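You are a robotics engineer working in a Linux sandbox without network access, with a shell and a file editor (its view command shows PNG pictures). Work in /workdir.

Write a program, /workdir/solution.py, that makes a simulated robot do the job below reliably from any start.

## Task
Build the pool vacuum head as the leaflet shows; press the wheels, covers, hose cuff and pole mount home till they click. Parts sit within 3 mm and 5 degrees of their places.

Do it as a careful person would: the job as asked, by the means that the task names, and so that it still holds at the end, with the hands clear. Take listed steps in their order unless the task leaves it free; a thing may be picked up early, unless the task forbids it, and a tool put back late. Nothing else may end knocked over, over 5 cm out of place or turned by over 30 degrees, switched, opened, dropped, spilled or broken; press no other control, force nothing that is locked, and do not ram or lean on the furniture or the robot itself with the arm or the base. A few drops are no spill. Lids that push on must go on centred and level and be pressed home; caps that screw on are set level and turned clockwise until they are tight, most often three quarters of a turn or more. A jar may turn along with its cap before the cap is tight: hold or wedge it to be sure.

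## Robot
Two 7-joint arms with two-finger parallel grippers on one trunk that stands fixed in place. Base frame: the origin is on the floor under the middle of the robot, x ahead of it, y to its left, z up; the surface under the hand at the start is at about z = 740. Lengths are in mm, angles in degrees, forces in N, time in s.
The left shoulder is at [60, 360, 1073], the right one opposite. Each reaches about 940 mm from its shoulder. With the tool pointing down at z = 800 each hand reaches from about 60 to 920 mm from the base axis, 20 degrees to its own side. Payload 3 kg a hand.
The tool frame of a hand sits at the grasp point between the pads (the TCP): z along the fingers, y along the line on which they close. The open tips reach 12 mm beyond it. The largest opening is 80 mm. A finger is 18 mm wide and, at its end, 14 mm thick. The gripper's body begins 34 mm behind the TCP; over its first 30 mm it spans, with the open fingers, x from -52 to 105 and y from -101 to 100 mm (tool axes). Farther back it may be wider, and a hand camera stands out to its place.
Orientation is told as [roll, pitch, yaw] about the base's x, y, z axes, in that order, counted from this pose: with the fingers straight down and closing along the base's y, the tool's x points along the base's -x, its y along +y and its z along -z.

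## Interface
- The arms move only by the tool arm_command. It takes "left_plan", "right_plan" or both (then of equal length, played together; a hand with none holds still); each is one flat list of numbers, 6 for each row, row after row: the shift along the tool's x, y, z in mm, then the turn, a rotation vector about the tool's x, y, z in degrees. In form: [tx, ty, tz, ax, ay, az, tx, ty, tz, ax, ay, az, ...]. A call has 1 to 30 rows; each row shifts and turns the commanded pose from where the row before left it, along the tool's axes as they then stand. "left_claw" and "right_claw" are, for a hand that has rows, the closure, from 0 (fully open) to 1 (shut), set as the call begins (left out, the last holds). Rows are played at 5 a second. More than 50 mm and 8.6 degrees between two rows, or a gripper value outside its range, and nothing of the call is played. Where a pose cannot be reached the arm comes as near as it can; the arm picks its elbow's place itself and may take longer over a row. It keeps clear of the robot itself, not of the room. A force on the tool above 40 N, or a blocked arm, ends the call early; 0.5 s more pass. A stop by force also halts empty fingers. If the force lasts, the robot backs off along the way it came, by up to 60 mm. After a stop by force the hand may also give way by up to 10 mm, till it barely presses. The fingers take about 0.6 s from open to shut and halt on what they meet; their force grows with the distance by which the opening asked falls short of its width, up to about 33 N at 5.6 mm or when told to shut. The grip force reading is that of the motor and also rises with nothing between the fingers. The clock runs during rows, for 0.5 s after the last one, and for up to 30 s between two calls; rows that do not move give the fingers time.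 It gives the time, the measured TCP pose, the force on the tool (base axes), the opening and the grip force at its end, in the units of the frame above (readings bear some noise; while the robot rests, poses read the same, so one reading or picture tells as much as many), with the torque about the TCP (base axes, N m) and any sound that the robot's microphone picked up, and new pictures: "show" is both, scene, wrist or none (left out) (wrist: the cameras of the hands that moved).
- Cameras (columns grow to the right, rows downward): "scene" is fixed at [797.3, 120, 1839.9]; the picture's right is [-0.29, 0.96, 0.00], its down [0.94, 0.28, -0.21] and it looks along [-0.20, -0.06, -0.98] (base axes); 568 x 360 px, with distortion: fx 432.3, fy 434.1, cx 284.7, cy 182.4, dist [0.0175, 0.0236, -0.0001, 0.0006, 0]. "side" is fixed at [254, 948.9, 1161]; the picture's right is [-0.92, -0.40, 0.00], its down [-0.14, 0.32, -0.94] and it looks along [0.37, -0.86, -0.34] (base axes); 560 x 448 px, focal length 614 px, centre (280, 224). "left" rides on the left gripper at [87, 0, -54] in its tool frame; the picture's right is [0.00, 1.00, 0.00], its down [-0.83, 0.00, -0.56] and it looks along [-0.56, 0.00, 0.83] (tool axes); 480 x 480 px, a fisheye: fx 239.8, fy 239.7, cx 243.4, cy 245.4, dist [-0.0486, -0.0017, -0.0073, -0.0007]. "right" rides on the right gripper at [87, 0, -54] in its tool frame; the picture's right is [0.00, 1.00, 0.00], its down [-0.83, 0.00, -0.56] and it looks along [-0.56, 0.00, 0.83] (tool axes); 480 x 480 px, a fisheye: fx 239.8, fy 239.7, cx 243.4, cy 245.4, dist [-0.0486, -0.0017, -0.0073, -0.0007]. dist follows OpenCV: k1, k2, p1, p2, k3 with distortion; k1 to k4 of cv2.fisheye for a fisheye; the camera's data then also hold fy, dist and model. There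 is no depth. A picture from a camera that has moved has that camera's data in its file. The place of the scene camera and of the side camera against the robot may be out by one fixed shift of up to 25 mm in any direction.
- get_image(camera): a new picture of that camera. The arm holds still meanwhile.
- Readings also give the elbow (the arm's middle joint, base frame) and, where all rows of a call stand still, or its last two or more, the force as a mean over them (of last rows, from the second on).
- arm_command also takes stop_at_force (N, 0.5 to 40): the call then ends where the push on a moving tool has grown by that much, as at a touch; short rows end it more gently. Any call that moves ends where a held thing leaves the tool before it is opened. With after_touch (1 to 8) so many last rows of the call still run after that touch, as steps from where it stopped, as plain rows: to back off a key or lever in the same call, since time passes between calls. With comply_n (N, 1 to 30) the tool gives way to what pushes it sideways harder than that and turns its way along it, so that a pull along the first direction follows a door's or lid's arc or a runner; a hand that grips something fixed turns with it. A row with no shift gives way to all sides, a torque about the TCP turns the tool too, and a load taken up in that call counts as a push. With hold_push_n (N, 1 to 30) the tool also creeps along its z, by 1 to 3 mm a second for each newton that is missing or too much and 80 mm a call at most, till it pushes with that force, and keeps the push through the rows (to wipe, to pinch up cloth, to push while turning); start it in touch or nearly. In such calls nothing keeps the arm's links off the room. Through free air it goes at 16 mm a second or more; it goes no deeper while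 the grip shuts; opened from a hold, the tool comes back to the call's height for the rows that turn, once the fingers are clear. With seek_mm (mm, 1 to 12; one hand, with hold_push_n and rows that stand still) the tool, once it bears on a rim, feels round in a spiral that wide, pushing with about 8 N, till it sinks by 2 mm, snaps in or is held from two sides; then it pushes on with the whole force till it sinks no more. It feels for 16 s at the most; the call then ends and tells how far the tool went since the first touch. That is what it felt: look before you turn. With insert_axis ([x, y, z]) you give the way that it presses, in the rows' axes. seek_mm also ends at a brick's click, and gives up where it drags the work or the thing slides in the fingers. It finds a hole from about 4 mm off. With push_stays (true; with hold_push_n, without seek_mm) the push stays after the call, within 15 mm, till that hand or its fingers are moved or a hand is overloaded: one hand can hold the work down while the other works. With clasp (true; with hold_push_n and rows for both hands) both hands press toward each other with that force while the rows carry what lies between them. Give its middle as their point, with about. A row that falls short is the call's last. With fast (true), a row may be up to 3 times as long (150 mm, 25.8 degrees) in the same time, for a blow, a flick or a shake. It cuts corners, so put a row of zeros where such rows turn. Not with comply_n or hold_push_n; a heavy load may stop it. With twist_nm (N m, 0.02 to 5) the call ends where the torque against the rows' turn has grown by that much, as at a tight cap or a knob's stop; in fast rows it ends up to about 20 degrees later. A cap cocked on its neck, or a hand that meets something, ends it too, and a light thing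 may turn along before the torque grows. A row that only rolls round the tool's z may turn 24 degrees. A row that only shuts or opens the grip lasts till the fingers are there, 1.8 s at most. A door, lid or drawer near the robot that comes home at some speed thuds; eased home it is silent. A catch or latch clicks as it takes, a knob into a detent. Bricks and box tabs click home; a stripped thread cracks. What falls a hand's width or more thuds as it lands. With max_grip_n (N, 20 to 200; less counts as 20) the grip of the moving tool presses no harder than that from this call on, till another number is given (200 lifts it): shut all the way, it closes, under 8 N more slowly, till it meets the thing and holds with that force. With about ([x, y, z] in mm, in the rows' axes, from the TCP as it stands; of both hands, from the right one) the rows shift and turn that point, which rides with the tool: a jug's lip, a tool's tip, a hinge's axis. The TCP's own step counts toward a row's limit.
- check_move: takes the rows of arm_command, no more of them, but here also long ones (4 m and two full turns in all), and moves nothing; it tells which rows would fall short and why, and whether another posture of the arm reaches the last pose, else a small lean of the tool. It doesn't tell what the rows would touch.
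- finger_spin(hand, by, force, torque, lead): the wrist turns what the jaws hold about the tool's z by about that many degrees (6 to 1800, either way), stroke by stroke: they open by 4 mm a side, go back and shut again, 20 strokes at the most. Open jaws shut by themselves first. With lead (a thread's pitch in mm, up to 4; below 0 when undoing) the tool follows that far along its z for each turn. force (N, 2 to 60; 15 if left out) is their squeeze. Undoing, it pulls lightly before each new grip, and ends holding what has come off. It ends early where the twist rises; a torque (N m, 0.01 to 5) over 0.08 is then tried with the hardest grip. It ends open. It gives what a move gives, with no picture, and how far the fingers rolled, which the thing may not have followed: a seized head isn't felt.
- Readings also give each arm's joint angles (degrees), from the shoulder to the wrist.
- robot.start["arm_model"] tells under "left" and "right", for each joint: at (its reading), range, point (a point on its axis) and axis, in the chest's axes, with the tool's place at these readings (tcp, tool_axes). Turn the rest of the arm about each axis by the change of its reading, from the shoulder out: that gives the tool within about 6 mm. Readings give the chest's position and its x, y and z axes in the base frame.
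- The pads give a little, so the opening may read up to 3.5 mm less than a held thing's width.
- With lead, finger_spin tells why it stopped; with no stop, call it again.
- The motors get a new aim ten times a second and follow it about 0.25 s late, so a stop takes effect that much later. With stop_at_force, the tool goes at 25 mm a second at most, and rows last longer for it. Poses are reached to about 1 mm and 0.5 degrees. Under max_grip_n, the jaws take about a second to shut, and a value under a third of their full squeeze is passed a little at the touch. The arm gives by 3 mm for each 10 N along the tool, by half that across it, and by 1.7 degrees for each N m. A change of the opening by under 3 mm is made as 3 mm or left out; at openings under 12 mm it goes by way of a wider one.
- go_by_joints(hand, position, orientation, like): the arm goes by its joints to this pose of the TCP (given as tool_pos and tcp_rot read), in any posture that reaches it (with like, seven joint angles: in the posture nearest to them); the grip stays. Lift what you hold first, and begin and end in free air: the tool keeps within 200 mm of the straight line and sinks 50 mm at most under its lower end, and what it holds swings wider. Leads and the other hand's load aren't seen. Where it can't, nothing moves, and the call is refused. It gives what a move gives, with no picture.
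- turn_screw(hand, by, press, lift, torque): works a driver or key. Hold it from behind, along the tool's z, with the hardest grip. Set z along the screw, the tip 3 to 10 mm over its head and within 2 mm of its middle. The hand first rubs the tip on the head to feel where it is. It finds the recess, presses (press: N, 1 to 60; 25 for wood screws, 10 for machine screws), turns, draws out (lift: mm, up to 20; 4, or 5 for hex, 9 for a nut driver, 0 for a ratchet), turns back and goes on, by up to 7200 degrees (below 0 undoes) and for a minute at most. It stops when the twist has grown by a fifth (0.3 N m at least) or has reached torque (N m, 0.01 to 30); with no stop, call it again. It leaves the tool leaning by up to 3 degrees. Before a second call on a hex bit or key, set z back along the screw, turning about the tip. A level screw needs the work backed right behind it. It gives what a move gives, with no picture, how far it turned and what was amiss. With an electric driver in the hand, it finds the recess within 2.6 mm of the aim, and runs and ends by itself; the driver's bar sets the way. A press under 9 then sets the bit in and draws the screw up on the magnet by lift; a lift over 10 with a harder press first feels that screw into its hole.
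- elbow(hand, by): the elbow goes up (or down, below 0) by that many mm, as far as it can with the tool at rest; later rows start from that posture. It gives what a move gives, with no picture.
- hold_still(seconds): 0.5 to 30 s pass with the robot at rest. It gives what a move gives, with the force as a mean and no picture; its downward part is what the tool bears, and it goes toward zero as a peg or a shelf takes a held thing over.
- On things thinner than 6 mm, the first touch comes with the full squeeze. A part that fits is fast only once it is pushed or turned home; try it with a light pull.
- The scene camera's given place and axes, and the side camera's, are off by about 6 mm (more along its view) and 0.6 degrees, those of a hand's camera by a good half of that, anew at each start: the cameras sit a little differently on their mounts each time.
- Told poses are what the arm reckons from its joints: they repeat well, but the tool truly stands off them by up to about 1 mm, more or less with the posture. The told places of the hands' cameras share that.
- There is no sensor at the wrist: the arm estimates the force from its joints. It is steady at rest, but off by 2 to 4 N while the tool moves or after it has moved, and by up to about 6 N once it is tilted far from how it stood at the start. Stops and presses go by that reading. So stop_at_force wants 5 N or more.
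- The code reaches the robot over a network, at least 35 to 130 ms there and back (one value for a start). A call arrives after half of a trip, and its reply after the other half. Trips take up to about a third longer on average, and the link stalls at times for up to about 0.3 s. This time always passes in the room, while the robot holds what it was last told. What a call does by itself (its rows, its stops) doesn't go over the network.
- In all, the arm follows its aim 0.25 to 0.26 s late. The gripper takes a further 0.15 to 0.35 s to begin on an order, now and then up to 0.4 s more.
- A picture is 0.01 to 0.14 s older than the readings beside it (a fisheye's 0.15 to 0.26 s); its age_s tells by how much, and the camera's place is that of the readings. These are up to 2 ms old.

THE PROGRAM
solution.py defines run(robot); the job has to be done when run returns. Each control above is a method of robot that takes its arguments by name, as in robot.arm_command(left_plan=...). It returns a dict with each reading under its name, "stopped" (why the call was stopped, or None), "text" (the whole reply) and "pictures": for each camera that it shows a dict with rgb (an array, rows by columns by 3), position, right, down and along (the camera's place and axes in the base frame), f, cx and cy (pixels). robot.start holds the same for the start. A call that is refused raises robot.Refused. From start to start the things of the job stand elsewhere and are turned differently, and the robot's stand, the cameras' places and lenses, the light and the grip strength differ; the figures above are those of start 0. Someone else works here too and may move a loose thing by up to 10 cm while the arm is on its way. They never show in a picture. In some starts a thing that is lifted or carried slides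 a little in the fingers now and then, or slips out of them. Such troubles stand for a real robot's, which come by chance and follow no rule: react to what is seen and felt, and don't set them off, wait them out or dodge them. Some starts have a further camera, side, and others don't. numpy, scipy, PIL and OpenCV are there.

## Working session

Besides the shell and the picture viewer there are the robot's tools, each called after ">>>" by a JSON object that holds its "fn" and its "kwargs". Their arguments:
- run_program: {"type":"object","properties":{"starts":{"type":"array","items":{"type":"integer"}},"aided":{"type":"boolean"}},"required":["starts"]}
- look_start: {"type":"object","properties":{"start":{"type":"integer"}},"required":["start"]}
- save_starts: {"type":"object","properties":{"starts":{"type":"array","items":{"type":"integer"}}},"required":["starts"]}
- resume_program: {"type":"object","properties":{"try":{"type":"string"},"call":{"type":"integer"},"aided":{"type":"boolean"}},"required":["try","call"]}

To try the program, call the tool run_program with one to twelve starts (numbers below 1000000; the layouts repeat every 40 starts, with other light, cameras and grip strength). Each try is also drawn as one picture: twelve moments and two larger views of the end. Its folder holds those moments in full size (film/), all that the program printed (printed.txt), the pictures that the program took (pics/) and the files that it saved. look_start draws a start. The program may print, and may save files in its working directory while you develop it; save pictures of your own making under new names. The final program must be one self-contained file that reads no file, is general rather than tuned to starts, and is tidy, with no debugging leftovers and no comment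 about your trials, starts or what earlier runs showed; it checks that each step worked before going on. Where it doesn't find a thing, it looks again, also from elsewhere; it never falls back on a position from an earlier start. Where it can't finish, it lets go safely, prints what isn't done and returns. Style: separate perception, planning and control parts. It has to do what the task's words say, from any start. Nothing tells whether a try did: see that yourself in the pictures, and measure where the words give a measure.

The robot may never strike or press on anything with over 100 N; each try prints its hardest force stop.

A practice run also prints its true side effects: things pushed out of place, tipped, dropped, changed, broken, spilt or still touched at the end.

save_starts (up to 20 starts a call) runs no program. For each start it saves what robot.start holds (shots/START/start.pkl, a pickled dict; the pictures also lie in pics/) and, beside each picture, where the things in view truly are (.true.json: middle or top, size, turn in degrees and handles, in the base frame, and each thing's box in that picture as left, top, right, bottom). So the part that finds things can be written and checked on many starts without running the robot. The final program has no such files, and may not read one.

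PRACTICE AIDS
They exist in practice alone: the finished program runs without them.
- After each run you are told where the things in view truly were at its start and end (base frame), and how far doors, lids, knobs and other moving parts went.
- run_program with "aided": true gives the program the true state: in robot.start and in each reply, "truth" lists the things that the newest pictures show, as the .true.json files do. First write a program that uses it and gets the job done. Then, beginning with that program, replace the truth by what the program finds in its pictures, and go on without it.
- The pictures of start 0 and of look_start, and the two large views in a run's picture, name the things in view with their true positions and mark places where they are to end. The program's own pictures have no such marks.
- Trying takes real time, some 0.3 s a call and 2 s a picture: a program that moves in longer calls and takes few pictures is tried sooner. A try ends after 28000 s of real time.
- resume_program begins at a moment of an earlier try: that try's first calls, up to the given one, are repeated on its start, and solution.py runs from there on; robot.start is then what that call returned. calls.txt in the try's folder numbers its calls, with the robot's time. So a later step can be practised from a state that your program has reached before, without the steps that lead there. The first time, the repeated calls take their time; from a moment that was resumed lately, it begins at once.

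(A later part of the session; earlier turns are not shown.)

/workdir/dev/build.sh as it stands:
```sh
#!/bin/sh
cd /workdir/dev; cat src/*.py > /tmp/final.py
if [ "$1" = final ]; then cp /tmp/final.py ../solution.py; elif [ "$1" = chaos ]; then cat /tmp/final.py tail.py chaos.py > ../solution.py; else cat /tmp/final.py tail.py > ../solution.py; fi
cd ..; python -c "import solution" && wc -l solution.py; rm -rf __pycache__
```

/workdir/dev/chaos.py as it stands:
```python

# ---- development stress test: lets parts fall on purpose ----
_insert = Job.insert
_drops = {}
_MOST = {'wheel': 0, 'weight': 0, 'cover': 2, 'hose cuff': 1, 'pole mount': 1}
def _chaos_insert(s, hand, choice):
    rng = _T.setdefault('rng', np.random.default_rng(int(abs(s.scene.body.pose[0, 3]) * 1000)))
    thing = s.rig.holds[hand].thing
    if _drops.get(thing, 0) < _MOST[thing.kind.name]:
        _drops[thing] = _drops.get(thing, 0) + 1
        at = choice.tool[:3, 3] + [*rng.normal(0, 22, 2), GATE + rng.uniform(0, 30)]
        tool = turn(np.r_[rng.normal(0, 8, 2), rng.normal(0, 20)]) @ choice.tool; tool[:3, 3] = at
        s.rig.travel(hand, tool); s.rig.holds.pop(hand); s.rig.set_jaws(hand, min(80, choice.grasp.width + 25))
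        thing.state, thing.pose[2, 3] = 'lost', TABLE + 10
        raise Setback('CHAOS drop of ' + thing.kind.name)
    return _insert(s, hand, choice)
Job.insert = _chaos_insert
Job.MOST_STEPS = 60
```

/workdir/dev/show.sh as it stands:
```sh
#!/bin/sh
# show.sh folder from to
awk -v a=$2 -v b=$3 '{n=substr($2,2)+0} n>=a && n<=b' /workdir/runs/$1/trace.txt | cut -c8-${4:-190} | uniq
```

>>> {"fn": "run_program", "kwargs": {"starts": [28,33], "aided": true}}

```text
start 28: the program ran to its end; ended at 1348 s after 579 calls; force stops 0; side effects: none; picture: runs/022_start28/film.png
truly, at the start (base frame, mm): vacuum head body middle [710.0, 0.0, 755.0], turned -90.0 degrees; ballast weight middle [570.0, -82.0, 748.0], turned -141.0 degrees; ballast weight middle [648.0, -243.0, 748.0], turned 170.0 degrees; ballast weight middle [728.0, -250.0, 748.0], turned -163.0 degrees; ballast weight middle [837.0, -128.0, 748.0], turned -147.0 degrees; wheel middle [467.0, 201.0, 754.0], turned -160.0 degrees; wheel middle [809.0, 198.0, 754.0], turned 52.0 degrees; wheel middle [643.0, 388.0, 754.0], turned 63.0 degrees; wheel middle [587.0, 97.0, 754.0], turned 42.0 degrees; weight cover middle [553.0, -364.0, 750.0], turned -74.0 degrees; weight cover middle [733.0, -474.0, 750.0], turned 62.0 degrees; hose cuff middle [912.0, 312.0, 761.0], turned 38.0 degrees; pole mount middle [456.0, 95.0, 754.0], turned 102.0 degrees; wheel holder middle [690.0, 255.0, 758.0], turned -90.0 degrees
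truly, at the end (base frame, mm): vacuum head body middle [718.0, 7.0, 755.0], turned -90.0 degrees; ballast weight middle [685.0, 76.0, 761.0], turned 89.0 degrees; ballast weight middle [685.0, -60.0, 761.0], turned -90.0 degrees; ballast weight middle [751.0, -60.0, 761.0], turned -90.0 degrees; ballast weight middle [753.0, 75.0, 761.0], turned -90.0 degrees; wheel middle [672.0, 129.0, 763.0], turned -90.0 degrees; wheel middle [671.0, -115.0, 763.0], turned 90.0 degrees; wheel middle [763.0, -115.0, 763.0], turned -90.0 degrees; wheel middle [764.0, 129.0, 763.0], turned 90.0 degrees; weight cover middle [718.0, -61.0, 763.0], turned -90.0 degrees; weight cover middle [718.0, 75.0, 763.0], turned -90.0 degrees; hose cuff middle [692.0, 7.0, 783.0], turned -148.0 degrees; pole mount middle [762.0, 7.0, 803.0], turned -90.0 degrees
The vacuum head is built.

start 33: the program ran to its end; ended at 1108 s after 490 calls; force stops 0; side effects: none; picture: runs/022_start33/film.png
truly, at the start (base frame, mm): vacuum head body middle [663.0, 162.0, 755.0], turned 103.0 degrees; ballast weight middle [578.0, -78.0, 748.0], turned -117.0 degrees; ballast weight middle [799.0, -262.0, 748.0], turned -117.0 degrees; ballast weight middle [737.0, -196.0, 748.0], turned -143.0 degrees; ballast weight middle [441.0, -161.0, 748.0], turned -27.0 degrees; wheel middle [454.0, 262.0, 754.0], turned 165.0 degrees; wheel middle [590.0, 540.0, 754.0], turned 139.0 degrees; wheel middle [449.0, 159.0, 754.0], turned -96.0 degrees; wheel middle [447.0, 394.0, 754.0], turned 124.0 degrees; weight cover middle [566.0, -160.0, 750.0], turned -87.0 degrees; weight cover middle [543.0, -289.0, 750.0], turned 125.0 degrees; hose cuff middle [839.0, 374.0, 761.0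], turned -38.0 degrees; pole mount middle [715.0, 466.0, 754.0], turned -155.0 degrees; wheel holder middle [590.0, 405.0, 758.0], turned -90.0 degrees
truly, at the end (base frame, mm): vacuum head body middle [666.0, 153.0, 755.0], turned 103.0 degrees; ballast weight middle [683.0, 227.0, 761.0], turned -77.0 degrees; ballast weight middle [714.0, 94.0, 761.0], turned -77.0 degrees; ballast weight middle [649.0, 79.0, 761.0], turned 103.0 degrees; ballast weight middle [618.0, 212.0, 761.0], turned 103.0 degrees; wheel middle [594.0, 262.0, 763.0], turned -77.0 degrees; wheel middle [649.0, 24.0, 763.0], turned -77.0 degrees; wheel middle [684.0, 282.0, 763.0], turned -77.0 degrees; wheel middle [738.0, 44.0, 763.0], turned -77.0 degrees; weight cover middle [651.0, 219.0, 763.0], turned 103.0 degrees; weight cover middle [682.0, 87.0, 763.0], turned -77.0 degrees; hose cuff middle [692.0, 159.0, 783.0], turned -165.0 degrees; pole mount middle [624.0, 143.0, 803.0], turned 103.0 degrees; wheel holder middle [590.0, 405.0, 758.0], turned -90.0 degrees
The vacuum head is built.
```

```bash
cd /workdir/dev; for s in 28 33; do python rep2.py 022 $s | tail -n +2; grep -A7 "PRESS " ../runs/022_start$s/trace.txt | grep "PRESS \|snap\|SETBACK\|touch': 28\|pop" | cut -c8-120 | head -60; done
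```

```text
cx2 ins ! cx2 ins ! cx2 ins ! heldup cx2 ins ! c ins c ins c ins gone cx2 ins sitsx4 gone sitsx4 c ins ! sitsx2 c ins ! gone notfree R down cx2 ins SLIP c ins ! cx2 ins heldup !
#70  PRESS wheel
#75     text arm_command ['heard: snap']
#75     glide right STOP {'pace': 1.0, 'touch': 28} to goal -1.7 -0.2 -22.6 
#109 PRESS wheel
#114    text arm_command ['heard: snap']
#114    glide right STOP {'pace': 1.0, 'touch': 28} to goal -1.4 -0.2 -23.0 
#151 PRESS wheel
#156    text arm_command ['heard: snap']
#156    glide left STOP {'pace': 1.0, 'touch': 28} to goal -3.5 1.6 -23.7 
#158 SETBACK the left hand was held up on its way
#192 PRESS wheel
#198    text arm_command ['heard: snap']
#198    glide left STOP {'pace': 1.0, 'touch': 28} to goal -1.5 0.5 -22.9 
#340 PRESS cover
#345    text arm_command ['heard: snap']
#345    glide right STOP {'pace': 1.0, 'touch': 28} to goal -1.6 -1.0 -22.8 
#375 PRESS cover
#381    text arm_command ['heard: snap']
#381    glide left STOP {'pace': 1.0, 'touch': 28} to goal -0.9 0.0 -22.7 
#470 PRESS hose cuff
#475    text arm_command ['heard: snap']
#475    glide left STOP {'pace': 1.0, 'touch': 28} to goal -0.4 0.3 -23.7 
#515 PRESS wheel
#520    glide left STOP {'pace': 1.0, 'touch': 28} to goal -0.8 0.0 -22.5 
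#522 PRESS wheel
#528    glide right STOP {'pace': 1.0, 'touch': 28} to goal -2.5 -0.8 -22.7 
#530 SETBACK the right hand was held up on its way
#530 PRESS wheel
#535    glide right STOP {'pace': 1.0, 'touch': 28} to goal -0.7 0.1 -22.8 
#537 PRESS wheel
#543    glide left STOP {'pace': 1.0, 'touch': 28} to goal -1.3 -0.3 -22.9 
#545 PRESS cover
#550    glide left STOP {'pace': 1.0, 'touch': 28} to goal -1.0 1.0 -23.0 
#552 PRESS cover
#558    glide right STOP {'pace': 1.0, 'touch': 28} to goal -1.4 -0.8 -22.9 
#560 PRESS hose cuff
#566    glide left STOP {'pace': 1.0, 'touch': 28} to goal -1.2 0.1 -23.8 
#568 PRESS pole mount
#573    text arm_command ['heard: snap']
#573    glide left STOP {'pace': 1.0, 'touch': 28} to goal -1.2 0.0 -23.7 
cx2 ins ! cx2 ins ! cx2 ins ! cx2 ins ! c ins c ins c ins c ins sitsx4 c ins ! sitsx2 c ins ! cx2 ins ! cx2 ins !
#73  PRESS wheel
#79     text arm_command ['heard: snap']
#79     glide left STOP {'pace': 1.0, 'touch': 28} to goal -0.9 0.1 -22.0 
#117 PRESS wheel
#122    text arm_command ['heard: snap']
#122    glide left STOP {'pace': 1.0, 'touch': 28} to goal -1.5 -0.8 -22.6 
#160 PRESS wheel
#165    text arm_command ['heard: snap']
#165    glide left STOP {'pace': 1.0, 'touch': 28} to goal -1.2 -0.1 -22.5 
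#200 PRESS wheel
#206    text arm_command ['heard: snap']
#206    glide left STOP {'pace': 1.0, 'touch': 28} to goal -1.1 -0.1 -22.0 
#311 PRESS cover
#317    text arm_command ['heard: snap']
#317    glide left STOP {'pace': 1.0, 'touch': 28} to goal -0.4 -0.1 -22.4 
#345 PRESS cover
#350    text arm_command ['heard: snap']
#350    glide left STOP {'pace': 1.0, 'touch': 28} to goal -1.1 0.0 -22.4 
#383 PRESS hose cuff
#389    text arm_command ['heard: snap']
#389    glide left STOP {'pace': 1.0, 'touch': 28} to goal -1.3 0.5 -23.4 
#426 PRESS wheel
#432    glide left STOP {'pace': 1.0, 'touch': 28} to goal -1.1 -0.0 -22.6 
#434 PRESS wheel
#439    glide left STOP {'pace': 1.0, 'touch': 28} to goal -0.8 -0.2 -22.1 
#441 PRESS wheel
#446    glide left STOP {'pace': 1.0, 'touch': 28} to goal -1.2 0.2 -22.4 
#448 PRESS wheel
#454    glide right STOP {'pace': 1.0, 'touch': 28} to goal -0.9 -0.3 -22.1 
#456 PRESS cover
#462    glide left STOP {'pace': 1.0, 'touch': 28} to goal -1.6 0.4 -22.0 
#464 PRESS cover
#470    glide left STOP {'pace': 1.0, 'touch': 28} to goal -0.6 -0.2 -22.6 
#472 PRESS hose cuff
#477    glide left STOP {'pace': 1.0, 'touch': 28} to goal -0.8 0.1 -23.5 
#479 PRESS pole mount
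#484    text arm_command ['heard: snap']
#484    glide left STOP {'pace': 1.0, 'touch': 28} to goal -0.7 0.5 -22.7 
```

```bash
cd /workdir/dev; cp -r src /tmp/src_023; ./build.sh
cat > verify.py <<'E'
"""checks the end truth pasted from run_program (stdin)"""
E
ls ../runs/022_start28; grep -c . ../runs/022_start28/printed.txt
```

```text
2188 solution.py
calls.txt
film
film.png
log.pkl
pics
printed.txt
solution.py
trace.txt
1
```

>>> {"fn": "run_program", "kwargs": {"starts": [120,121,122,123,124,125,126,127,128,129,130,131]}}

```text
start 120: the program ran to its end; ended at 1065 s after 478 calls; force stops 0; side effects: none; picture: runs/023_start120/film.png
truly, at the start (base frame, mm): vacuum head body middle [721.0, 123.0, 755.0], turned 83.0 degrees; ballast weight middle [470.0, 209.0, 748.0], turned -133.0 degrees; ballast weight middle [791.0, -93.0, 748.0], turned -148.0 degrees; ballast weight middle [540.0, 107.0, 748.0], turned -157.0 degrees; ballast weight middle [566.0, -139.0, 748.0], turned -87.0 degrees; wheel middle [527.0, 448.0, 754.0], turned -145.0 degrees; wheel middle [550.0, 307.0, 754.0], turned -8.0 degrees; wheel middle [547.0, 182.0, 754.0], turned 8.0 degrees; wheel middle [626.0, 506.0, 754.0], turned -163.0 degrees; weight cover middle [692.0, -310.0, 750.0], turned -175.0 degrees; weight cover middle [605.0, -246.0, 750.0], turned 162.0 degrees; hose cuff middle [703.0, 533.0, 761.0], turned 48.0 degrees; pole mount middle [778.0, 365.0, 754.0], turned -121.0 degrees; wheel holder middle [665.0, 365.0, 758.0], turned -92.0 degrees
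truly, at the end (base frame, mm): vacuum head body middle [721.0, 112.0, 755.0], turned 84.0 degrees; ballast weight middle [762.0, 175.0, 761.0], turned 84.0 degrees; ballast weight middle [747.0, 41.0, 761.0], turned 84.0 degrees; ballast weight middle [694.0, 183.0, 761.0], turned -96.0 degrees; ballast weight middle [680.0, 48.0, 761.0], turned 84.0 degrees; wheel middle [753.0, -14.0, 763.0], turned 84.0 degrees; wheel middle [662.0, -4.0, 763.0], turned -96.0 degrees; wheel middle [689.0, 238.0, 763.0], turned -97.0 degrees; wheel middle [780.0, 228.0, 763.0], turned -96.0 degrees; weight cover middle [728.0, 179.0, 763.0], turned -96.0 degrees; weight cover middle [713.0, 44.0, 763.0], turned 84.0 degrees; hose cuff middle [747.0, 109.0, 783.0], turned 35.0 degrees; pole mount middle [677.0, 117.0, 803.0], turned -96.0 degrees
The vacuum head is built.

start 121: the program ran to its end; ended at 888 s after 396 calls; force stops 0; side effects: none; picture: runs/023_start121/film.png
truly, at the start (base frame, mm): vacuum head body middle [611.0, 71.0, 755.0], turned -92.0 degrees; ballast weight middle [516.0, -213.0, 748.0], turned 12.0 degrees; ballast weight middle [693.0, -323.0, 748.0], turned -30.0 degrees; ballast weight middle [646.0, -229.0, 748.0], turned 24.0 degrees; ballast weight middle [755.0, 76.0, 748.0], turned 35.0 degrees; wheel middle [719.0, 312.0, 754.0], turned 175.0 degrees; wheel middle [789.0, 507.0, 754.0], turned -124.0 degrees; wheel middle [699.0, 389.0, 754.0], turned 142.0 degrees; wheel middle [475.0, 164.0, 754.0], turned 169.0 degrees; weight cover middle [442.0, 50.0, 750.0], turned -155.0 degrees; weight cover middle [474.0, -313.0, 750.0], turned -61.0 degrees; hose cuff middle [828.0, 364.0, 761.0], turned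 20.0 degrees; pole mount middle [409.0, 471.0, 754.0], turned 152.0 degrees; wheel holder middle [590.0, 355.0, 758.0], turned -90.0 degrees
truly, at the end (base frame, mm): vacuum head body middle [614.0, 84.0, 755.0], turned -92.0 degrees; ballast weight middle [584.0, 153.0, 761.0], turned -92.0 degrees; ballast weight middle [645.0, 14.0, 761.0], turned 88.0 degrees; ballast weight middle [578.0, 17.0, 761.0], turned 88.0 degrees; ballast weight middle [651.0, 150.0, 761.0], turned -92.0 degrees; wheel middle [564.0, -37.0, 763.0], turned -92.0 degrees; wheel middle [573.0, 207.0, 763.0], turned 88.0 degrees; wheel middle [656.0, -40.0, 763.0], turned 88.0 degrees; wheel middle [665.0, 204.0, 763.0], turned -92.0 degrees; weight cover middle [617.0, 151.0, 763.0], turned -92.0 degrees; weight cover middle [612.0, 16.0, 763.0], turned -92.0 degrees; hose cuff middle [589.0, 84.0, 783.0], turned 149.0 degrees; pole mount middle [658.0, 82.0, 803.0], turned 88.0 degrees; wheel holder middle [590.0, 355.0, 758.0], turned -90.0 degrees
The vacuum head is built.

start 122: the program ran to its end; ended at 1001 s after 441 calls; force stops 0; side effects: none; picture: runs/023_start122/film.png
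truly, at the start (base frame, mm): vacuum head body middle [603.0, 119.0, 755.0], turned -90.0 degrees; ballast weight middle [640.0, -148.0, 748.0], turned 147.0 degrees; ballast weight middle [461.0, -204.0, 748.0], turned -123.0 degrees; ballast weight middle [729.0, 19.0, 748.0], turned 152.0 degrees; ballast weight middle [639.0, -68.0, 748.0], turned -75.0 degrees; wheel middle [762.0, 325.0, 754.0], turned -18.0 degrees; wheel middle [373.0, 398.0, 754.0], turned -107.0 degrees; wheel middle [428.0, 194.0, 754.0], turned -56.0 degrees; wheel middle [419.0, 33.0, 754.0], turned -116.0 degrees; weight cover middle [611.0, -250.0, 750.0], turned -93.0 degrees; weight cover middle [488.0, -401.0, 750.0], turned 88.0 degrees; hose cuff middle [652.0, 541.0, 761.0], turned -53.0 degrees; pole mount middle [747.0, 203.0, 754.0], turned -173.0 degrees; wheel holder middle [590.0, 355.0, 758.0], turned -90.0 degrees; leaflet middle [925.0, 17.0, 873.0], turned -86.0 degrees
truly, at the end (base frame, mm): vacuum head body middle [607.0, 130.0, 755.0], turned -90.0 degrees; ballast weight middle [641.0, 62.0, 761.0], turned -91.0 degrees; ballast weight middle [573.0, 63.0, 761.0], turned -91.0 degrees; ballast weight middle [574.0, 199.0, 761.0], turned -90.0 degrees; ballast weight middle [642.0, 197.0, 761.0], turned 90.0 degrees; wheel middle [652.0, 8.0, 763.0], turned -90.0 degrees; wheel middle [562.0, 253.0, 763.0], turned 90.0 degrees; wheel middle [560.0, 9.0, 763.0], turned 89.0 degrees; wheel middle [654.0, 252.0, 763.0], turned 89.0 degrees; weight cover middle [606.0, 62.0, 763.0], turned -90.0 degrees; weight cover middle [607.0, 198.0, 763.0], turned -90.0 degrees; hose cuff middle [581.0, 130.0, 783.0], turned -34.0 degrees; pole mount middle [651.0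, 130.0, 803.0], turned 90.0 degrees; wheel holder middle [590.0, 355.0, 758.0], turned -90.0 degrees
The vacuum head is built.

start 123: the program ran to its end; ended at 916 s after 421 calls; force stops 0; side effects: none; picture: runs/023_start123/film.png
truly, at the start (base frame, mm): vacuum head body middle [610.0, 0.0, 755.0], turned -90.0 degrees; ballast weight middle [687.0, -363.0, 748.0], turned -59.0 degrees; ballast weight middle [674.0, -182.0, 748.0], turned -86.0 degrees; ballast weight middle [619.0, -247.0, 748.0], turned -42.0 degrees; ballast weight middle [482.0, -136.0, 748.0], turned -144.0 degrees; wheel middle [781.0, 217.0, 754.0], turned -17.0 degrees; wheel middle [771.0, 23.0, 754.0], turned -78.0 degrees; wheel middle [374.0, 237.0, 754.0], turned -26.0 degrees; wheel middle [710.0, 243.0, 754.0], turned 112.0 degrees; weight cover middle [769.0, -122.0, 750.0], turned 1.0 degrees; weight cover middle [568.0, -419.0, 750.0], turned 12.0 degrees; hose cuff middle [663.0, 370.0, 761.0], turned 3.0 degrees; pole mount middle [426.0, 105.0, 754.0], turned -5.0 degrees; wheel holder middle [590.0, 255.0, 758.0], turned -90.0 degrees
truly, at the end (base frame, mm): vacuum head body middle [610.0, 11.0, 755.0], turned -90.0 degrees; ballast weight middle [644.0, -57.0, 761.0], turned -90.0 degrees; ballast weight middle [644.0, 79.0, 761.0], turned 90.0 degrees; ballast weight middle [577.0, -58.0, 761.0], turned 90.0 degrees; ballast weight middle [576.0, 78.0, 761.0], turned -90.0 degrees; wheel middle [565.0, -112.0, 763.0], turned 90.0 degrees; wheel middle [655.0, 133.0, 763.0], turned -90.0 degrees; wheel middle [563.0, 132.0, 763.0], turned -90.0 degrees; wheel middle [657.0, -111.0, 763.0], turned -90.0 degrees; weight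 cover middle [610.0, 79.0, 763.0], turned 90.0 degrees; weight cover middle [610.0, -57.0, 763.0], turned 90.0 degrees; hose cuff middle [584.0, 10.0, 783.0], turned 61.0 degrees; pole mount middle [654.0, 11.0, 803.0], turned 91.0 degrees
The vacuum head is built.

start 124: the program ran to its end; ended at 1167 s after 502 calls; force stops 0; side effects: none; picture: runs/023_start124/film.png
truly, at the start (base frame, mm): vacuum head body middle [660.0, 100.0, 755.0], turned -90.0 degrees; ballast weight middle [792.0, -129.0, 748.0], turned 6.0 degrees; ballast weight middle [623.0, -141.0, 748.0], turned 60.0 degrees; ballast weight middle [746.0, -263.0, 748.0], turned 120.0 degrees; ballast weight middle [831.0, -227.0, 748.0], turned -93.0 degrees; wheel middle [530.0, 62.0, 754.0], turned 59.0 degrees; wheel middle [508.0, 348.0, 754.0], turned -124.0 degrees; wheel middle [521.0, 213.0, 754.0], turned 66.0 degrees; wheel middle [804.0, 128.0, 754.0], turned 66.0 degrees; weight cover middle [528.0, -376.0, 750.0], turned 38.0 degrees; weight cover middle [496.0, -97.0, 750.0], turned -144.0 degrees; hose cuff middle [916.0, 391.0, 761.0], turned -84.0 degrees; pole mount middle [823.0, 289.0, 754.0], turned 169.0 degrees; wheel holder middle [640.0, 355.0, 758.0], turned -90.0 degrees
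truly, at the end (base frame, mm): vacuum head body middle [662.0, 106.0, 755.0], turned -90.0 degrees; ballast weight middle [695.0, 39.0, 761.0], turned -90.0 degrees; ballast weight middle [629.0, 39.0, 761.0], turned -90.0 degrees; ballast weight middle [696.0, 175.0, 761.0], turned -90.0 degrees; ballast weight middle [629.0, 175.0, 761.0], turned 90.0 degrees; wheel middle [615.0, 228.0, 763.0], turned 91.0 degrees; wheel middle [709.0, -16.0, 763.0], turned 90.0 degrees; wheel middle [707.0, 228.0, 763.0], turned 90.0 degrees; wheel middle [617.0, -16.0, 763.0], turned 90.0 degrees; weight cover middle [662.0, 38.0, 763.0], turned 90.0 degrees; weight cover middle [662.0, 174.0, 763.0], turned 90.0 degrees; hose cuff middle [636.0, 106.0, 783.0], turned 60.0 degrees; pole mount middle [706.0, 106.0, 803.0], turned -89.0 degrees
The vacuum head is built.

start 125: the program ran to its end; ended at 1063 s after 502 calls; force stops 0; side effects: none; picture: runs/023_start125/film.png
truly, at the start (base frame, mm): vacuum head body middle [604.0, 12.0, 755.0], turned -90.0 degrees; ballast weight middle [648.0, -203.0, 748.0], turned -112.0 degrees; ballast weight middle [466.0, 50.0, 748.0], turned -149.0 degrees; ballast weight middle [770.0, -179.0, 748.0], turned -85.0 degrees; ballast weight middle [675.0, -516.0, 748.0], turned 149.0 degrees; wheel middle [410.0, 193.0, 754.0], turned 62.0 degrees; wheel middle [734.0, 245.0, 754.0], turned 171.0 degrees; wheel middle [749.0, 88.0, 754.0], turned -97.0 degrees; wheel middle [448.0, 268.0, 754.0], turned 33.0 degrees; weight cover middle [409.0, -260.0, 750.0], turned 110.0 degrees; weight cover middle [774.0, -304.0, 750.0], turned -3.0 degrees; hose cuff middle [748.0, -73.0, 761.0], turned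 -126.0 degrees; pole mount middle [852.0, 342.0, 754.0], turned -54.0 degrees; wheel holder middle [590.0, 255.0, 758.0], turned -90.0 degrees; leaflet middle [931.0, -106.0, 873.0], turned -92.0 degrees
truly, at the end (base frame, mm): vacuum head body middle [604.0, 24.0, 755.0], turned -90.0 degrees; ballast weight middle [571.0, 92.0, 761.0], turned -89.0 degrees; ballast weight middle [638.0, 93.0, 761.0], turned 91.0 degrees; ballast weight middle [571.0, -44.0, 761.0], turned 90.0 degrees; ballast weight middle [638.0, -44.0, 761.0], turned 90.0 degrees; wheel middle [649.0, 146.0, 763.0], turned -90.0 degrees; wheel middle [651.0, -98.0, 763.0], turned 90.0 degrees; wheel middle [559.0, -98.0, 763.0], turned -89.0 degrees; wheel middle [557.0, 146.0, 763.0], turned -90.0 degrees; weight cover middle [604.0, 92.0, 763.0], turned 90.0 degrees; weight cover middle [604.0, -44.0, 765.0], turned 90.0 degrees; hose cuff middle [578.0, 24.0, 783.0], turned -62.0 degrees; pole mount middle [648.0, 24.0, 803.0], turned -90.0 degrees
The vacuum head is built.

start 126: the program ran to its end; ended at 1193 s after 515 calls; force stops 0; side effects: none; picture: runs/023_start126/film.png
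truly, at the start (base frame, mm): vacuum head body middle [724.0, 101.0, 755.0], turned -99.0 degrees; ballast weight middle [564.0, -5.0, 748.0], turned -15.0 degrees; ballast weight middle [824.0, -136.0, 748.0], turned -104.0 degrees; ballast weight middle [482.0, 40.0, 748.0], turned 82.0 degrees; ballast weight middle [574.0, -83.0, 748.0], turned -102.0 degrees; wheel middle [525.0, 169.0, 754.0], turned 162.0 degrees; wheel middle [496.0, 441.0, 754.0], turned 149.0 degrees; wheel middle [439.0, 240.0, 754.0], turned 165.0 degrees; wheel middle [913.0, 340.0, 754.0], turned -128.0 degrees; weight cover middle [683.0, -223.0, 750.0], turned -66.0 degrees; weight cover middle [770.0, -392.0, 750.0], turned -143.0 degrees; hose cuff middle [922.0, 434.0, 761.0], turned -171.0 degrees; pole mount middle [739.0, 421.0, 754.0], turned -18.0 degrees; wheel holder middle [640.0, 355.0, 758.0], turned -90.0 degrees
truly, at the end (base frame, mm): vacuum head body middle [725.0, 114.0, 755.0], turned -99.0 degrees; ballast weight middle [702.0, 186.0, 761.0], turned 82.0 degrees; ballast weight middle [748.0, 42.0, 761.0], turned -99.0 degrees; ballast weight middle [769.0, 176.0, 761.0], turned 81.0 degrees; ballast weight middle [683.0, 52.0, 761.0], turned 82.0 degrees; wheel middle [662.0, 0.0, 763.0], turned -98.0 degrees; wheel middle [753.0, -14.0, 763.0], turned -98.0 degrees; wheel middle [698.0, 241.0, 763.0], turned -98.0 degrees; wheel middle [789.0, 227.0, 763.0], turned -99.0 degrees; weight cover middle [735.0, 181.0, 763.0], turned -98.0 degrees; weight cover middle [715.0, 46.0, 763.0], turned 82.0 degrees; hose cuff middle [700.0, 118.0, 783.0], turned 22.0 degrees; pole mount middle [769.0, 107.0, 803.0], turned -99.0 degrees
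The vacuum head is built.

start 127: the program ran to its end; ended at 850 s after 400 calls; force stops 0; side effects: none; picture: runs/023_start127/film.png
truly, at the start (base frame, mm): vacuum head body middle [597.0, 14.0, 755.0], turned -87.0 degrees; ballast weight middle [381.0, -222.0, 748.0], turned -47.0 degrees; ballast weight middle [463.0, -14.0, 748.0], turned -155.0 degrees; ballast weight middle [753.0, 4.0, 748.0], turned 67.0 degrees; ballast weight middle [768.0, -138.0, 748.0], turned 66.0 degrees; wheel middle [747.0, 82.0, 754.0], turned -45.0 degrees; wheel middle [460.0, 369.0, 754.0], turned -163.0 degrees; wheel middle [742.0, 172.0, 754.0], turned -108.0 degrees; wheel middle [581.0, 443.0, 754.0], turned 117.0 degrees; weight cover middle [564.0, -240.0, 750.0], turned 66.0 degrees; weight cover middle [528.0, -338.0, 750.0], turned 73.0 degrees; hose cuff middle [444.0, 184.0, 761.0], turned 166.0 degrees; pole mount middle [823.0, 319.0, 754.0], turned -34.0 degrees; wheel holder middle [590.0, 305.0, 758.0], turned -90.0 degrees; leaflet middle [941.0, -20.0, 873.0], turned -96.0 degrees
truly, at the end (base frame, mm): vacuum head body middle [600.0, 27.0, 755.0], turned -88.0 degrees; ballast weight middle [570.0, -43.0, 761.0], turned -87.0 degrees; ballast weight middle [632.0, 96.0, 761.0], turned -88.0 degrees; ballast weight middle [564.0, 93.0, 761.0], turned 92.0 degrees; ballast weight middle [638.0, -40.0, 761.0], turned -87.0 degrees; wheel middle [641.0, 151.0, 763.0], turned 92.0 degrees; wheel middle [549.0, 147.0, 763.0], turned 93.0 degrees; wheel middle [560.0, -97.0, 763.0], turned -87.0 degrees; wheel middle [652.0, -93.0, 763.0], turned 92.0 degrees; weight cover middle [597.0, 95.0, 763.0], turned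 -87.0 degrees; weight cover middle [603.0, -41.0, 763.0], turned -88.0 degrees; hose cuff middle [574.0, 26.0, 783.0], turned 4.0 degrees; pole mount middle [644.0, 29.0, 803.0], turned -88.0 degrees; wheel holder middle [590.0, 305.0, 758.0], turned -90.0 degrees
The vacuum head is built.

start 128: the program ran to its end; ended at 1009 s after 459 calls; force stops 0; side effects: none; picture: runs/023_start128/film.png
truly, at the start (base frame, mm): vacuum head body middle [610.0, 0.0, 755.0], turned -90.0 degrees; ballast weight middle [597.0, -505.0, 748.0], turned 131.0 degrees; ballast weight middle [406.0, -130.0, 748.0], turned -34.0 degrees; ballast weight middle [571.0, -316.0, 748.0], turned 96.0 degrees; ballast weight middle [565.0, -440.0, 748.0], turned 81.0 degrees; wheel middle [409.0, 68.0, 754.0], turned 86.0 degrees; wheel middle [450.0, 240.0, 754.0], turned -76.0 degrees; wheel middle [529.0, 371.0, 754.0], turned -177.0 degrees; wheel middle [423.0, -37.0, 754.0], turned 171.0 degrees; weight cover middle [710.0, -343.0, 750.0], turned -81.0 degrees; weight cover middle [769.0, -210.0, 750.0], turned -174.0 degrees; hose cuff middle [822.0, 273.0, 761.0], turned -116.0 degrees; pole mount middle [778.0, 142.0, 754.0], turned 33.0 degrees; wheel holder middle [590.0, 255.0, 758.0], turned -90.0 degrees
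truly, at the end (base frame, mm): vacuum head body middle [611.0, 13.0, 755.0], turned -90.0 degrees; ballast weight middle [577.0, -56.0, 761.0], turned -90.0 degrees; ballast weight middle [645.0, 81.0, 761.0], turned -90.0 degrees; ballast weight middle [644.0, -56.0, 761.0], turned 90.0 degrees; ballast weight middle [578.0, 81.0, 761.0], turned -90.0 degrees; wheel middle [564.0, -109.0, 763.0], turned 90.0 degrees; wheel middle [566.0, 135.0, 763.0], turned 90.0 degrees; wheel middle [656.0, -110.0, 763.0], turned -90.0 degrees; wheel middle [658.0, 134.0, 763.0], turned 90.0 degrees; weight cover middle [611.0, -55.0, 763.0], turned 90.0 degrees; weight cover middle [611.0, 81.0, 763.0], turned 90.0 degrees; hose cuff middle [585.0, 13.0, 783.0], turned 164.0 degrees; pole mount middle [655.0, 12.0, 803.0], turned -91.0 degrees
The vacuum head is built.

start 129: the program ran to its end; ended at 823 s after 374 calls; force stops 0; side effects: none; picture: runs/023_start129/film.png
truly, at the start (base frame, mm): vacuum head body middle [431.0, 166.0, 755.0], turned -178.0 degrees; ballast weight middle [634.0, 102.0, 748.0], turned -168.0 degrees; ballast weight middle [726.0, 62.0, 748.0], turned -57.0 degrees; ballast weight middle [730.0, 149.0, 748.0], turned 79.0 degrees; ballast weight middle [645.0, -88.0, 748.0], turned -16.0 degrees; wheel middle [770.0, 378.0, 754.0], turned -38.0 degrees; wheel middle [578.0, 536.0, 754.0], turned -3.0 degrees; wheel middle [668.0, 283.0, 754.0], turned 140.0 degrees; wheel middle [739.0, 242.0, 754.0], turned -151.0 degrees; weight cover middle [483.0, -30.0, 750.0], turned -165.0 degrees; weight cover middle [494.0, -226.0, 750.0], turned 66.0 degrees; hose cuff middle [431.0, 391.0, 761.0], turned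 176.0 degrees; pole mount middle [740.0, 483.0, 754.0], turned -164.0 degrees; wheel holder middle [590.0, 405.0, 758.0], turned -90.0 degrees; leaflet middle [907.0, 111.0, 873.0], turned -94.0 degrees
truly, at the end (base frame, mm): vacuum head body middle [444.0, 171.0, 755.0], turned -178.0 degrees; ballast weight middle [513.0, 140.0, 761.0], turned -178.0 degrees; ballast weight middle [376.0, 202.0, 761.0], turned 2.0 degrees; ballast weight middle [511.0, 207.0, 761.0], turned -178.0 degrees; ballast weight middle [377.0, 135.0, 761.0], turned 2.0 degrees; wheel middle [568.0, 129.0, 763.0], turned -178.0 degrees; wheel middle [321.0, 212.0, 763.0], turned -178.0 degrees; wheel middle [565.0, 221.0, 763.0], turned -178.0 degrees; wheel middle [324.0, 120.0, 763.0], turned -178.0 degrees; weight cover middle [512.0, 173.0, 763.0], turned -178.0 degrees; weight cover middle [376.0, 168.0, 763.0], turned -178.0 degrees; hose cuff middle [443.0, 197.0, 783.0], turned 90.0 degrees; pole mount middle [446.0, 127.0, 803.0], turned -179.0 degrees; wheel holder middle [590.0, 405.0, 758.0], turned -90.0 degrees
The vacuum head is built.

start 130: the program ran to its end; ended at 1061 s after 473 calls; force stops 0; side effects: none; picture: runs/023_start130/film.png
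truly, at the start (base frame, mm): vacuum head body middle [662.0, 56.0, 755.0], turned -91.0 degrees; ballast weight middle [689.0, -198.0, 748.0], turned 69.0 degrees; ballast weight middle [504.0, -78.0, 748.0], turned -157.0 degrees; ballast weight middle [784.0, 16.0, 748.0], turned -159.0 degrees; ballast weight middle [674.0, -140.0, 748.0], turned 74.0 degrees; wheel middle [645.0, 413.0, 754.0], turned -82.0 degrees; wheel middle [771.0, 399.0, 754.0], turned 33.0 degrees; wheel middle [515.0, 37.0, 754.0], turned 152.0 degrees; wheel middle [760.0, 256.0, 754.0], turned -156.0 degrees; weight cover middle [668.0, -440.0, 750.0], turned -90.0 degrees; weight cover middle [778.0, -328.0, 750.0], turned -51.0 degrees; hose cuff middle [872.0, 453.0, 761.0], turned -7.0 degrees; pole mount middle [513.0, 194.0, 754.0], turned -24.0 degrees; wheel holder middle [640.0, 305.0, 758.0], turned -90.0 degrees
truly, at the end (base frame, mm): vacuum head body middle [667.0, 67.0, 755.0], turned -92.0 degrees; ballast weight middle [699.0, -2.0, 761.0], turned -92.0 degrees; ballast weight middle [703.0, 134.0, 761.0], turned -92.0 degrees; ballast weight middle [636.0, 136.0, 761.0], turned -92.0 degrees; ballast weight middle [632.0, 0.0, 761.0], turned -92.0 degrees; wheel middle [617.0, -53.0, 763.0], turned -92.0 degrees; wheel middle [709.0, -57.0, 763.0], turned 87.0 degrees; wheel middle [717.0, 187.0, 763.0], turned 88.0 degrees; wheel middle [625.0, 191.0, 763.0], turned 88.0 degrees; weight cover middle [669.0, 135.0, 763.0], turned 88.0 degrees; weight cover middle [665.0, -1.0, 763.0], turned -92.0 degrees; hose cuff middle [641.0, 68.0, 783.0], turned 164.0 degrees; pole mount middle [711.0, 65.0, 803.0], turned -92.0 degrees
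The vacuum head is built.

start 131: the program ran to its end; ended at 905 s after 404 calls; force stops 0; side effects: none; picture: runs/023_start131/film.png
truly, at the start (base frame, mm): vacuum head body middle [601.0, 10.0, 755.0], turned -92.0 degrees; ballast weight middle [623.0, -246.0, 748.0], turned -18.0 degrees; ballast weight middle [477.0, -198.0, 748.0], turned -106.0 degrees; ballast weight middle [816.0, -254.0, 748.0], turned 179.0 degrees; ballast weight middle [731.0, -129.0, 748.0], turned -49.0 degrees; wheel middle [383.0, 204.0, 754.0], turned 62.0 degrees; wheel middle [756.0, 109.0, 754.0], turned 146.0 degrees; wheel middle [759.0, 217.0, 754.0], turned 31.0 degrees; wheel middle [438.0, 300.0, 754.0], turned -32.0 degrees; weight cover middle [728.0, -422.0, 750.0], turned -80.0 degrees; weight cover middle [482.0, -320.0, 750.0], turned 2.0 degrees; hose cuff middle [731.0, -40.0, 761.0], turned -87.0 degrees; pole mount middle [713.0, 430.0, 754.0], turned -152.0 degrees; wheel holder middle [590.0, 305.0, 758.0], turned -90.0 degrees
truly, at the end (base frame, mm): vacuum head body middle [604.0, 21.0, 755.0], turned -92.0 degrees; ballast weight middle [568.0, -46.0, 761.0], turned 88.0 degrees; ballast weight middle [574.0, 90.0, 761.0], turned 88.0 degrees; ballast weight middle [634.0, -49.0, 761.0], turned -92.0 degrees; ballast weight middle [640.0, 88.0, 761.0], turned 88.0 degrees; wheel middle [655.0, 141.0, 763.0], turned 88.0 degrees; wheel middle [553.0, -99.0, 763.0], turned -92.0 degrees; wheel middle [645.0, -103.0, 763.0], turned -92.0 degrees; wheel middle [563.0, 145.0, 763.0], turned 88.0 degrees; weight cover middle [601.0, -47.0, 763.0], turned 88.0 degrees; weight cover middle [607.0, 89.0, 763.0],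 turned 88.0 degrees; hose cuff middle [578.0, 22.0, 783.0], turned 14.0 degrees; pole mount middle [648.0, 19.0, 803.0], turned 88.0 degrees; wheel holder middle [590.0, 305.0, 758.0], turned -90.0 degrees
The vacuum head is built.
```

```bash
cd /workdir/dev; python rep2.py 023; n=$(grep "PICK cover" ../runs/023_start125/trace.txt | head -1 | sed 's/.*#\([0-9]*\).*/\1/'); ./show.sh 023_start125 $n 502 170 | grep -v "follow body\|sits" | cut -c1-150
```

```text
===== 023_start120
cx2 ins ! cx2 ins ! cx2 ins ! cx3 ins ! c ins sits c ins sits c ins sits cx2 ins nogo down c ins sitsx5 c ins ! sitsx2 c down sitsx2 c ins ! cx2 ins ! cx2 ins !
===== 023_start121
cx2 ins ! cx2 ins ! cx2 ins ! cx2 ins ! c ins sits c ins sits c ins SLIP c ins sits c ins sitsx5 c ins ! sitsx2 c ins ! cx2 ins ! cx2 ins !
===== 023_start122
cx2 ins ! cx2 ins ! cx2 ins ! cx2 ins ! c SLIP gone c ins sits c ins sits c ins sits R down c ins sitsx5 c ins ! sitsx2 c ins ! cx2 ins ! cx3 ins !
===== 023_start123
cx2 ins ! cx2 ins ! cx2 ins ! cx2 ins ! c ins sits c ins sits c ins sits c ins sitsx5 c ins ! sitsx2 cx3 ins ! cx2 ins ! cx2 ins !
===== 023_start124
cx2 ins ! c SLIP cx2 ins SLIP c ins ! cx2 ins ! cx2 ins ! c ins SLIP R SLIP R down c ins sits c ins sits c SLIP c ins sits c ins sitsx5 c ins ! sitsx2 c ins ! cx2 ins ! cx2 ins !
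===== 023_start125
cx2 ins ! cx2 ins ! cx2 ins ! cx2 ins ! c ins sits c ins nobring cx2 ins sits c ins sits nowayx3 c ins sitsx5 c ins ! sitsx2 cx3 ins sits cx2 ins ! cx2 ins !
===== 023_start126
cx2 ins ! cx2 ins ! cx2 ins ! gone cx3 ins ! c ins sits c ins nogo down c ins sits c ins sits c ins sitsx5 c ins ! sitsx2 c down sitsx2 c ins ! cx3 ins ! c down cx2 ins !
===== 023_start127
cx2 ins ! cx2 ins ! cx2 ins ! cx2 ins ! c ins sits c ins sits c ins sits c ins sitsx5 c ins ! sitsx2 c ins ! cx2 ins ! cx2 ins !
===== 023_start128
cx2 ins ! cx2 ins ! cx2 ins ! gone cx2 ins ! c ins sits c ins sits c ins sits nowayx3 c ins sitsx5 c ins ! sitsx2 c ins ! cx2 ins ! cx2 ins !
===== 023_start129
cx2 ins ! cx2 ins ! cx2 ins ! cx2 ins ! c ins sits c ins sits c ins sits c ins sitsx5 c ins ! sitsx2 c ins ! cx2 ins ! cx2 ins !
===== 023_start130
cx2 ins ! cx2 ins ! cx2 ins ! cx2 ins ! c ins sits c ins sits c ins sits c ins nogo down cx4 ins sitsx5 c ins ! sitsx2 c ins ! cx2 ins ! cx2 ins !
===== 023_start131
cx2 ins ! cx2 ins ! cx2 ins ! cx2 ins ! c ins sits c ins sits c ins sits c ins sitsx5 c ins ! sitsx2 c ins ! cx2 ins ! cx2 ins !
#337 PICK cover left cost 1.5
#340    follow cover 1 True q0.96 409.2 -259.1 749.8 d 0.6 0.6 -0.4 0.1deg 
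#340    follow cover 1 True q0.96 409.2 -259.1 749.8 d 0.0 0.0 -0.0 0.0deg 
#342    follow cover 1 True q0.93 409.3 -258.7 749.8 d 0.1 0.4 0.0 0.1deg 
#342    follow cover 2 True q0.90 409.3 -258.8 749.8 d -0.0 -0.1 -0.0 0.1deg 
#345    closed left 409.0 -259.4 757.7  w 33 lean 0 gap 32.0 off 0.4 -0.0 0.1 0.0 0.1 0.0
#346 INSERT left seat 0 cost 0.6 lean 0
#348    hold True -0.3 -0.9 0.6 0.0 -0.3 -0.1  sup 0.82 0.82
#350    hold True 0.0 -1.0 0.7 0.0 -0.1 -0.1  sup 0.86 0.86
#353    glide left STOP {'pace': 1.0, 'touch': 6} to goal -0.2 0.2 -3.9 part in body -70.8 2.5 29.1
#354    glide left ran {'pace': 1.0} to goal -1.0 -1.0 0.3 part in body -67.7 -0.9 29.1
#355    glide left ran {'pace': 1.0} to goal -0.2 -0.3 -1.0 part in body -67.6 -1.2 28.1
#356    glide left ran {'pace': 2.0} to goal 0.8 0.4 0.5 part in body -67.6 -0.8 24.6
#357    text arm_command ['heard: snap']
#357    glide left STOP {'pace': 1.0, 'touch': 22} to goal 0.5 0.7 -21.4 part in body -67.4 -0.5 23.2
#360    missing cover seated False 1.00 0.95
#364 PICK cover right cost 22.4
#368    follow cover 1 True q0.95 774.1 -302.8 749.9 d 0.6 1.1 -0.2 0.3deg 
#368    follow cover 1 True q0.95 774.1 -302.8 749.9 d -0.0 -0.0 0.0 0.0deg 
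#370    follow cover 1 True q0.90 774.0 -303.0 750.2 d -0.1 -0.2 0.3 0.2deg 
#370    follow cover 2 True q0.91 774.1 -302.9 750.0 d 0.0 0.1 -0.1 0.0deg 
#373    closed right 771.3 -347.6 758.1  w 33 lean 0 gap 32.0 off -0.2 0.0 -0.2 0.0 -0.1 0.0
#374 HANDOVER right cost 18.8
#380    hold True 0.1 0.6 -0.3 -0.1 1.0 -0.3  sup 0.82 0.82
#385    closed left 377.8 7.6 812.8  w 33 lean 76 gap 32.4 off 0.0 -0.0 0.1 -0.0 0.2 -0.0
#387 HANDOVER left cost 9.0
#392    hold True 0.1 -1.2 0.1 0.1 0.6 0.2  sup 0.73 0.62
#397    closed right 380.3 -3.8 867.5  w 33 lean 76 gap 34.0 off 0.3 0.0 -0.2 0.0 -0.0 -0.0
#399 INSERT right seat 1 cost 0.6 lean 0
#404    hold True 1.2 0.3 -0.8 0.1 -0.2 0.0  sup 0.72 0.72
#406    hold True 1.4 0.3 -1.3 0.1 -0.2 0.0  sup 0.74 0.74
#409    glide right STOP {'pace': 1.0, 'touch': 6} to goal -0.3 0.4 -3.9 part in body 71.3 2.7 29.0
#410    glide right ran {'pace': 1.0} to goal 0.2 0.0 0.2 part in body 66.8 -1.9 29.1
#411    glide right ran {'pace': 1.0} to goal 0.2 -0.6 -1.3 part in body 66.7 -1.5 28.4
#412    glide right ran {'pace': 2.0} to goal 0.5 -0.9 0.0 part in body 67.1 -0.6 25.1
#413    glide right STOP {'pace': 1.0, 'touch': 22} to goal -0.2 -0.4 -23.2 part in body 67.5 0.1 24.4
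#414    glide right STOP {'pace': 1.0, 'touch': 31} to goal -0.7 -0.6 -23.0 part in body 67.3 0.7 24.2
#415    glide right STOP {'pace': 1.0, 'touch': 35} to goal -1.9 -0.8 -22.7 part in body 67.1 1.9 23.9
#419 PICK hose cuff right cost 9.8
#422    follow hose cuff 1 True q0.54 748.1 -72.5 760.6 d 0.5 0.2 0.1 0.7deg 
#422    follow hose cuff 1 True q0.54 748.1 -72.5 760.6 d 0.0 0.0 -0.0 0.0deg 
#424    follow hose cuff 1 True q0.37 748.7 -72.0 760.6 d 0.6 0.4 -0.0 0.5deg 
#424    follow hose cuff 2 True q0.44 748.4 -72.3 760.7 d -0.3 -0.2 0.1 0.2deg 
#427    closed right 749.4 -71.4 760.4  w 38 lean 5 gap 36.0 off 0.3 -0.0 0.4 -0.0 0.1 -0.0
#428 HANDOVER right cost 9.5
#434    hold True 1.0 0.1 -0.0 0.0 0.3 -0.1  sup 0.86 0.86
#439    closed left 459.2 -112.4 859.8  w 37 lean 53 gap 36.4 off 0.6 -0.0 0.5 -0.0 -0.1 0.0
#441 INSERT left seat 0 cost 1.0 lean 15
#446    hold True 0.9 -0.2 0.4 -0.1 -1.7 0.0  sup 0.52 0.54
#448    hold True 0.9 -0.3 0.9 -0.1 -1.8 0.0  sup 0.63 0.63
#450    glide left STOP {'pace': 1.0, 'touch': 6} to goal -0.0 0.1 -5.5 part in body -0.0 -26.0 44.3
#451    glide left STOP {'pace': 1.0, 'touch': 22} to goal 0.2 0.2 -24.3 part in body 0.2 -26.1 44.1
#452    text arm_command ['heard: snap']
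#452    glide left STOP {'pace': 1.0, 'touch': 31} to goal 0.3 -0.1 -22.9 part in body -0.1 -26.1 42.7
#455    missing hose cuff seated False 1.00 0.64
#455 PICK pole mount left cost 9.8
#458    follow pole mount 1 True q0.77 851.3 341.8 754.6 d 1.0 0.6 0.5 0.3deg 
#458    follow pole mount 1 True q0.77 851.3 341.8 754.6 d -0.0 0.0 0.0 0.0deg 
#460    follow pole mount 1 True q0.71 851.4 341.9 754.6 d 0.0 0.1 -0.0 0.1deg 
#460    follow pole mount 2 True q0.73 851.4 341.9 754.6 d -0.0 -0.0 0.1 0.1deg 
#463    closed left 850.0 341.2 756.4  w 28 lean 14 gap 26.4 off 0.4 0.0 0.3 0.0 -0.1 0.0
#464 HANDOVER left cost 7.8
#470    hold True -0.1 -0.2 0.3 -0.6 -0.4 -0.3 SLID sup 0.62 0.62
#475    closed right 460.2 -134.0 866.8  w 28 lean 38 gap 26.8 off 0.1 0.0 -0.2 -0.0 0.0 0.3
#477 INSERT right seat 0 cost 0.5 lean 0
#483    hold True -1.0 0.0 0.0 -0.2 -0.4 -0.1 SLID sup 0.62 0.62
#485    hold True -0.2 -0.2 0.4 -0.2 0.1 0.4 SLID sup 0.62 0.62
#488    glide right STOP {'pace': 1.0, 'touch': 6} to goal -0.0 0.2 -7.0 part in body 1.5 47.4 72.5
#489    glide right ran {'pace': 1.0} to goal 0.9 -0.9 -0.1 part in body 4.6 50.8 73.0
#490    glide right ran {'pace': 1.0} to goal 0.2 -0.3 0.1 part in body 4.8 51.2 68.4
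#491    glide right ran {'pace': 2.0} to goal -0.6 0.2 -0.0 part in body 0.3 44.8 66.0
#492    text arm_command ['heard: snap']
#492    glide right STOP {'pace': 1.0, 'touch': 22} to goal -0.6 -0.4 -22.4 part in body -0.3 44.9 63.3
#495    missing pole mount seated False 0.98 0.84
#496 END cpu 146
```

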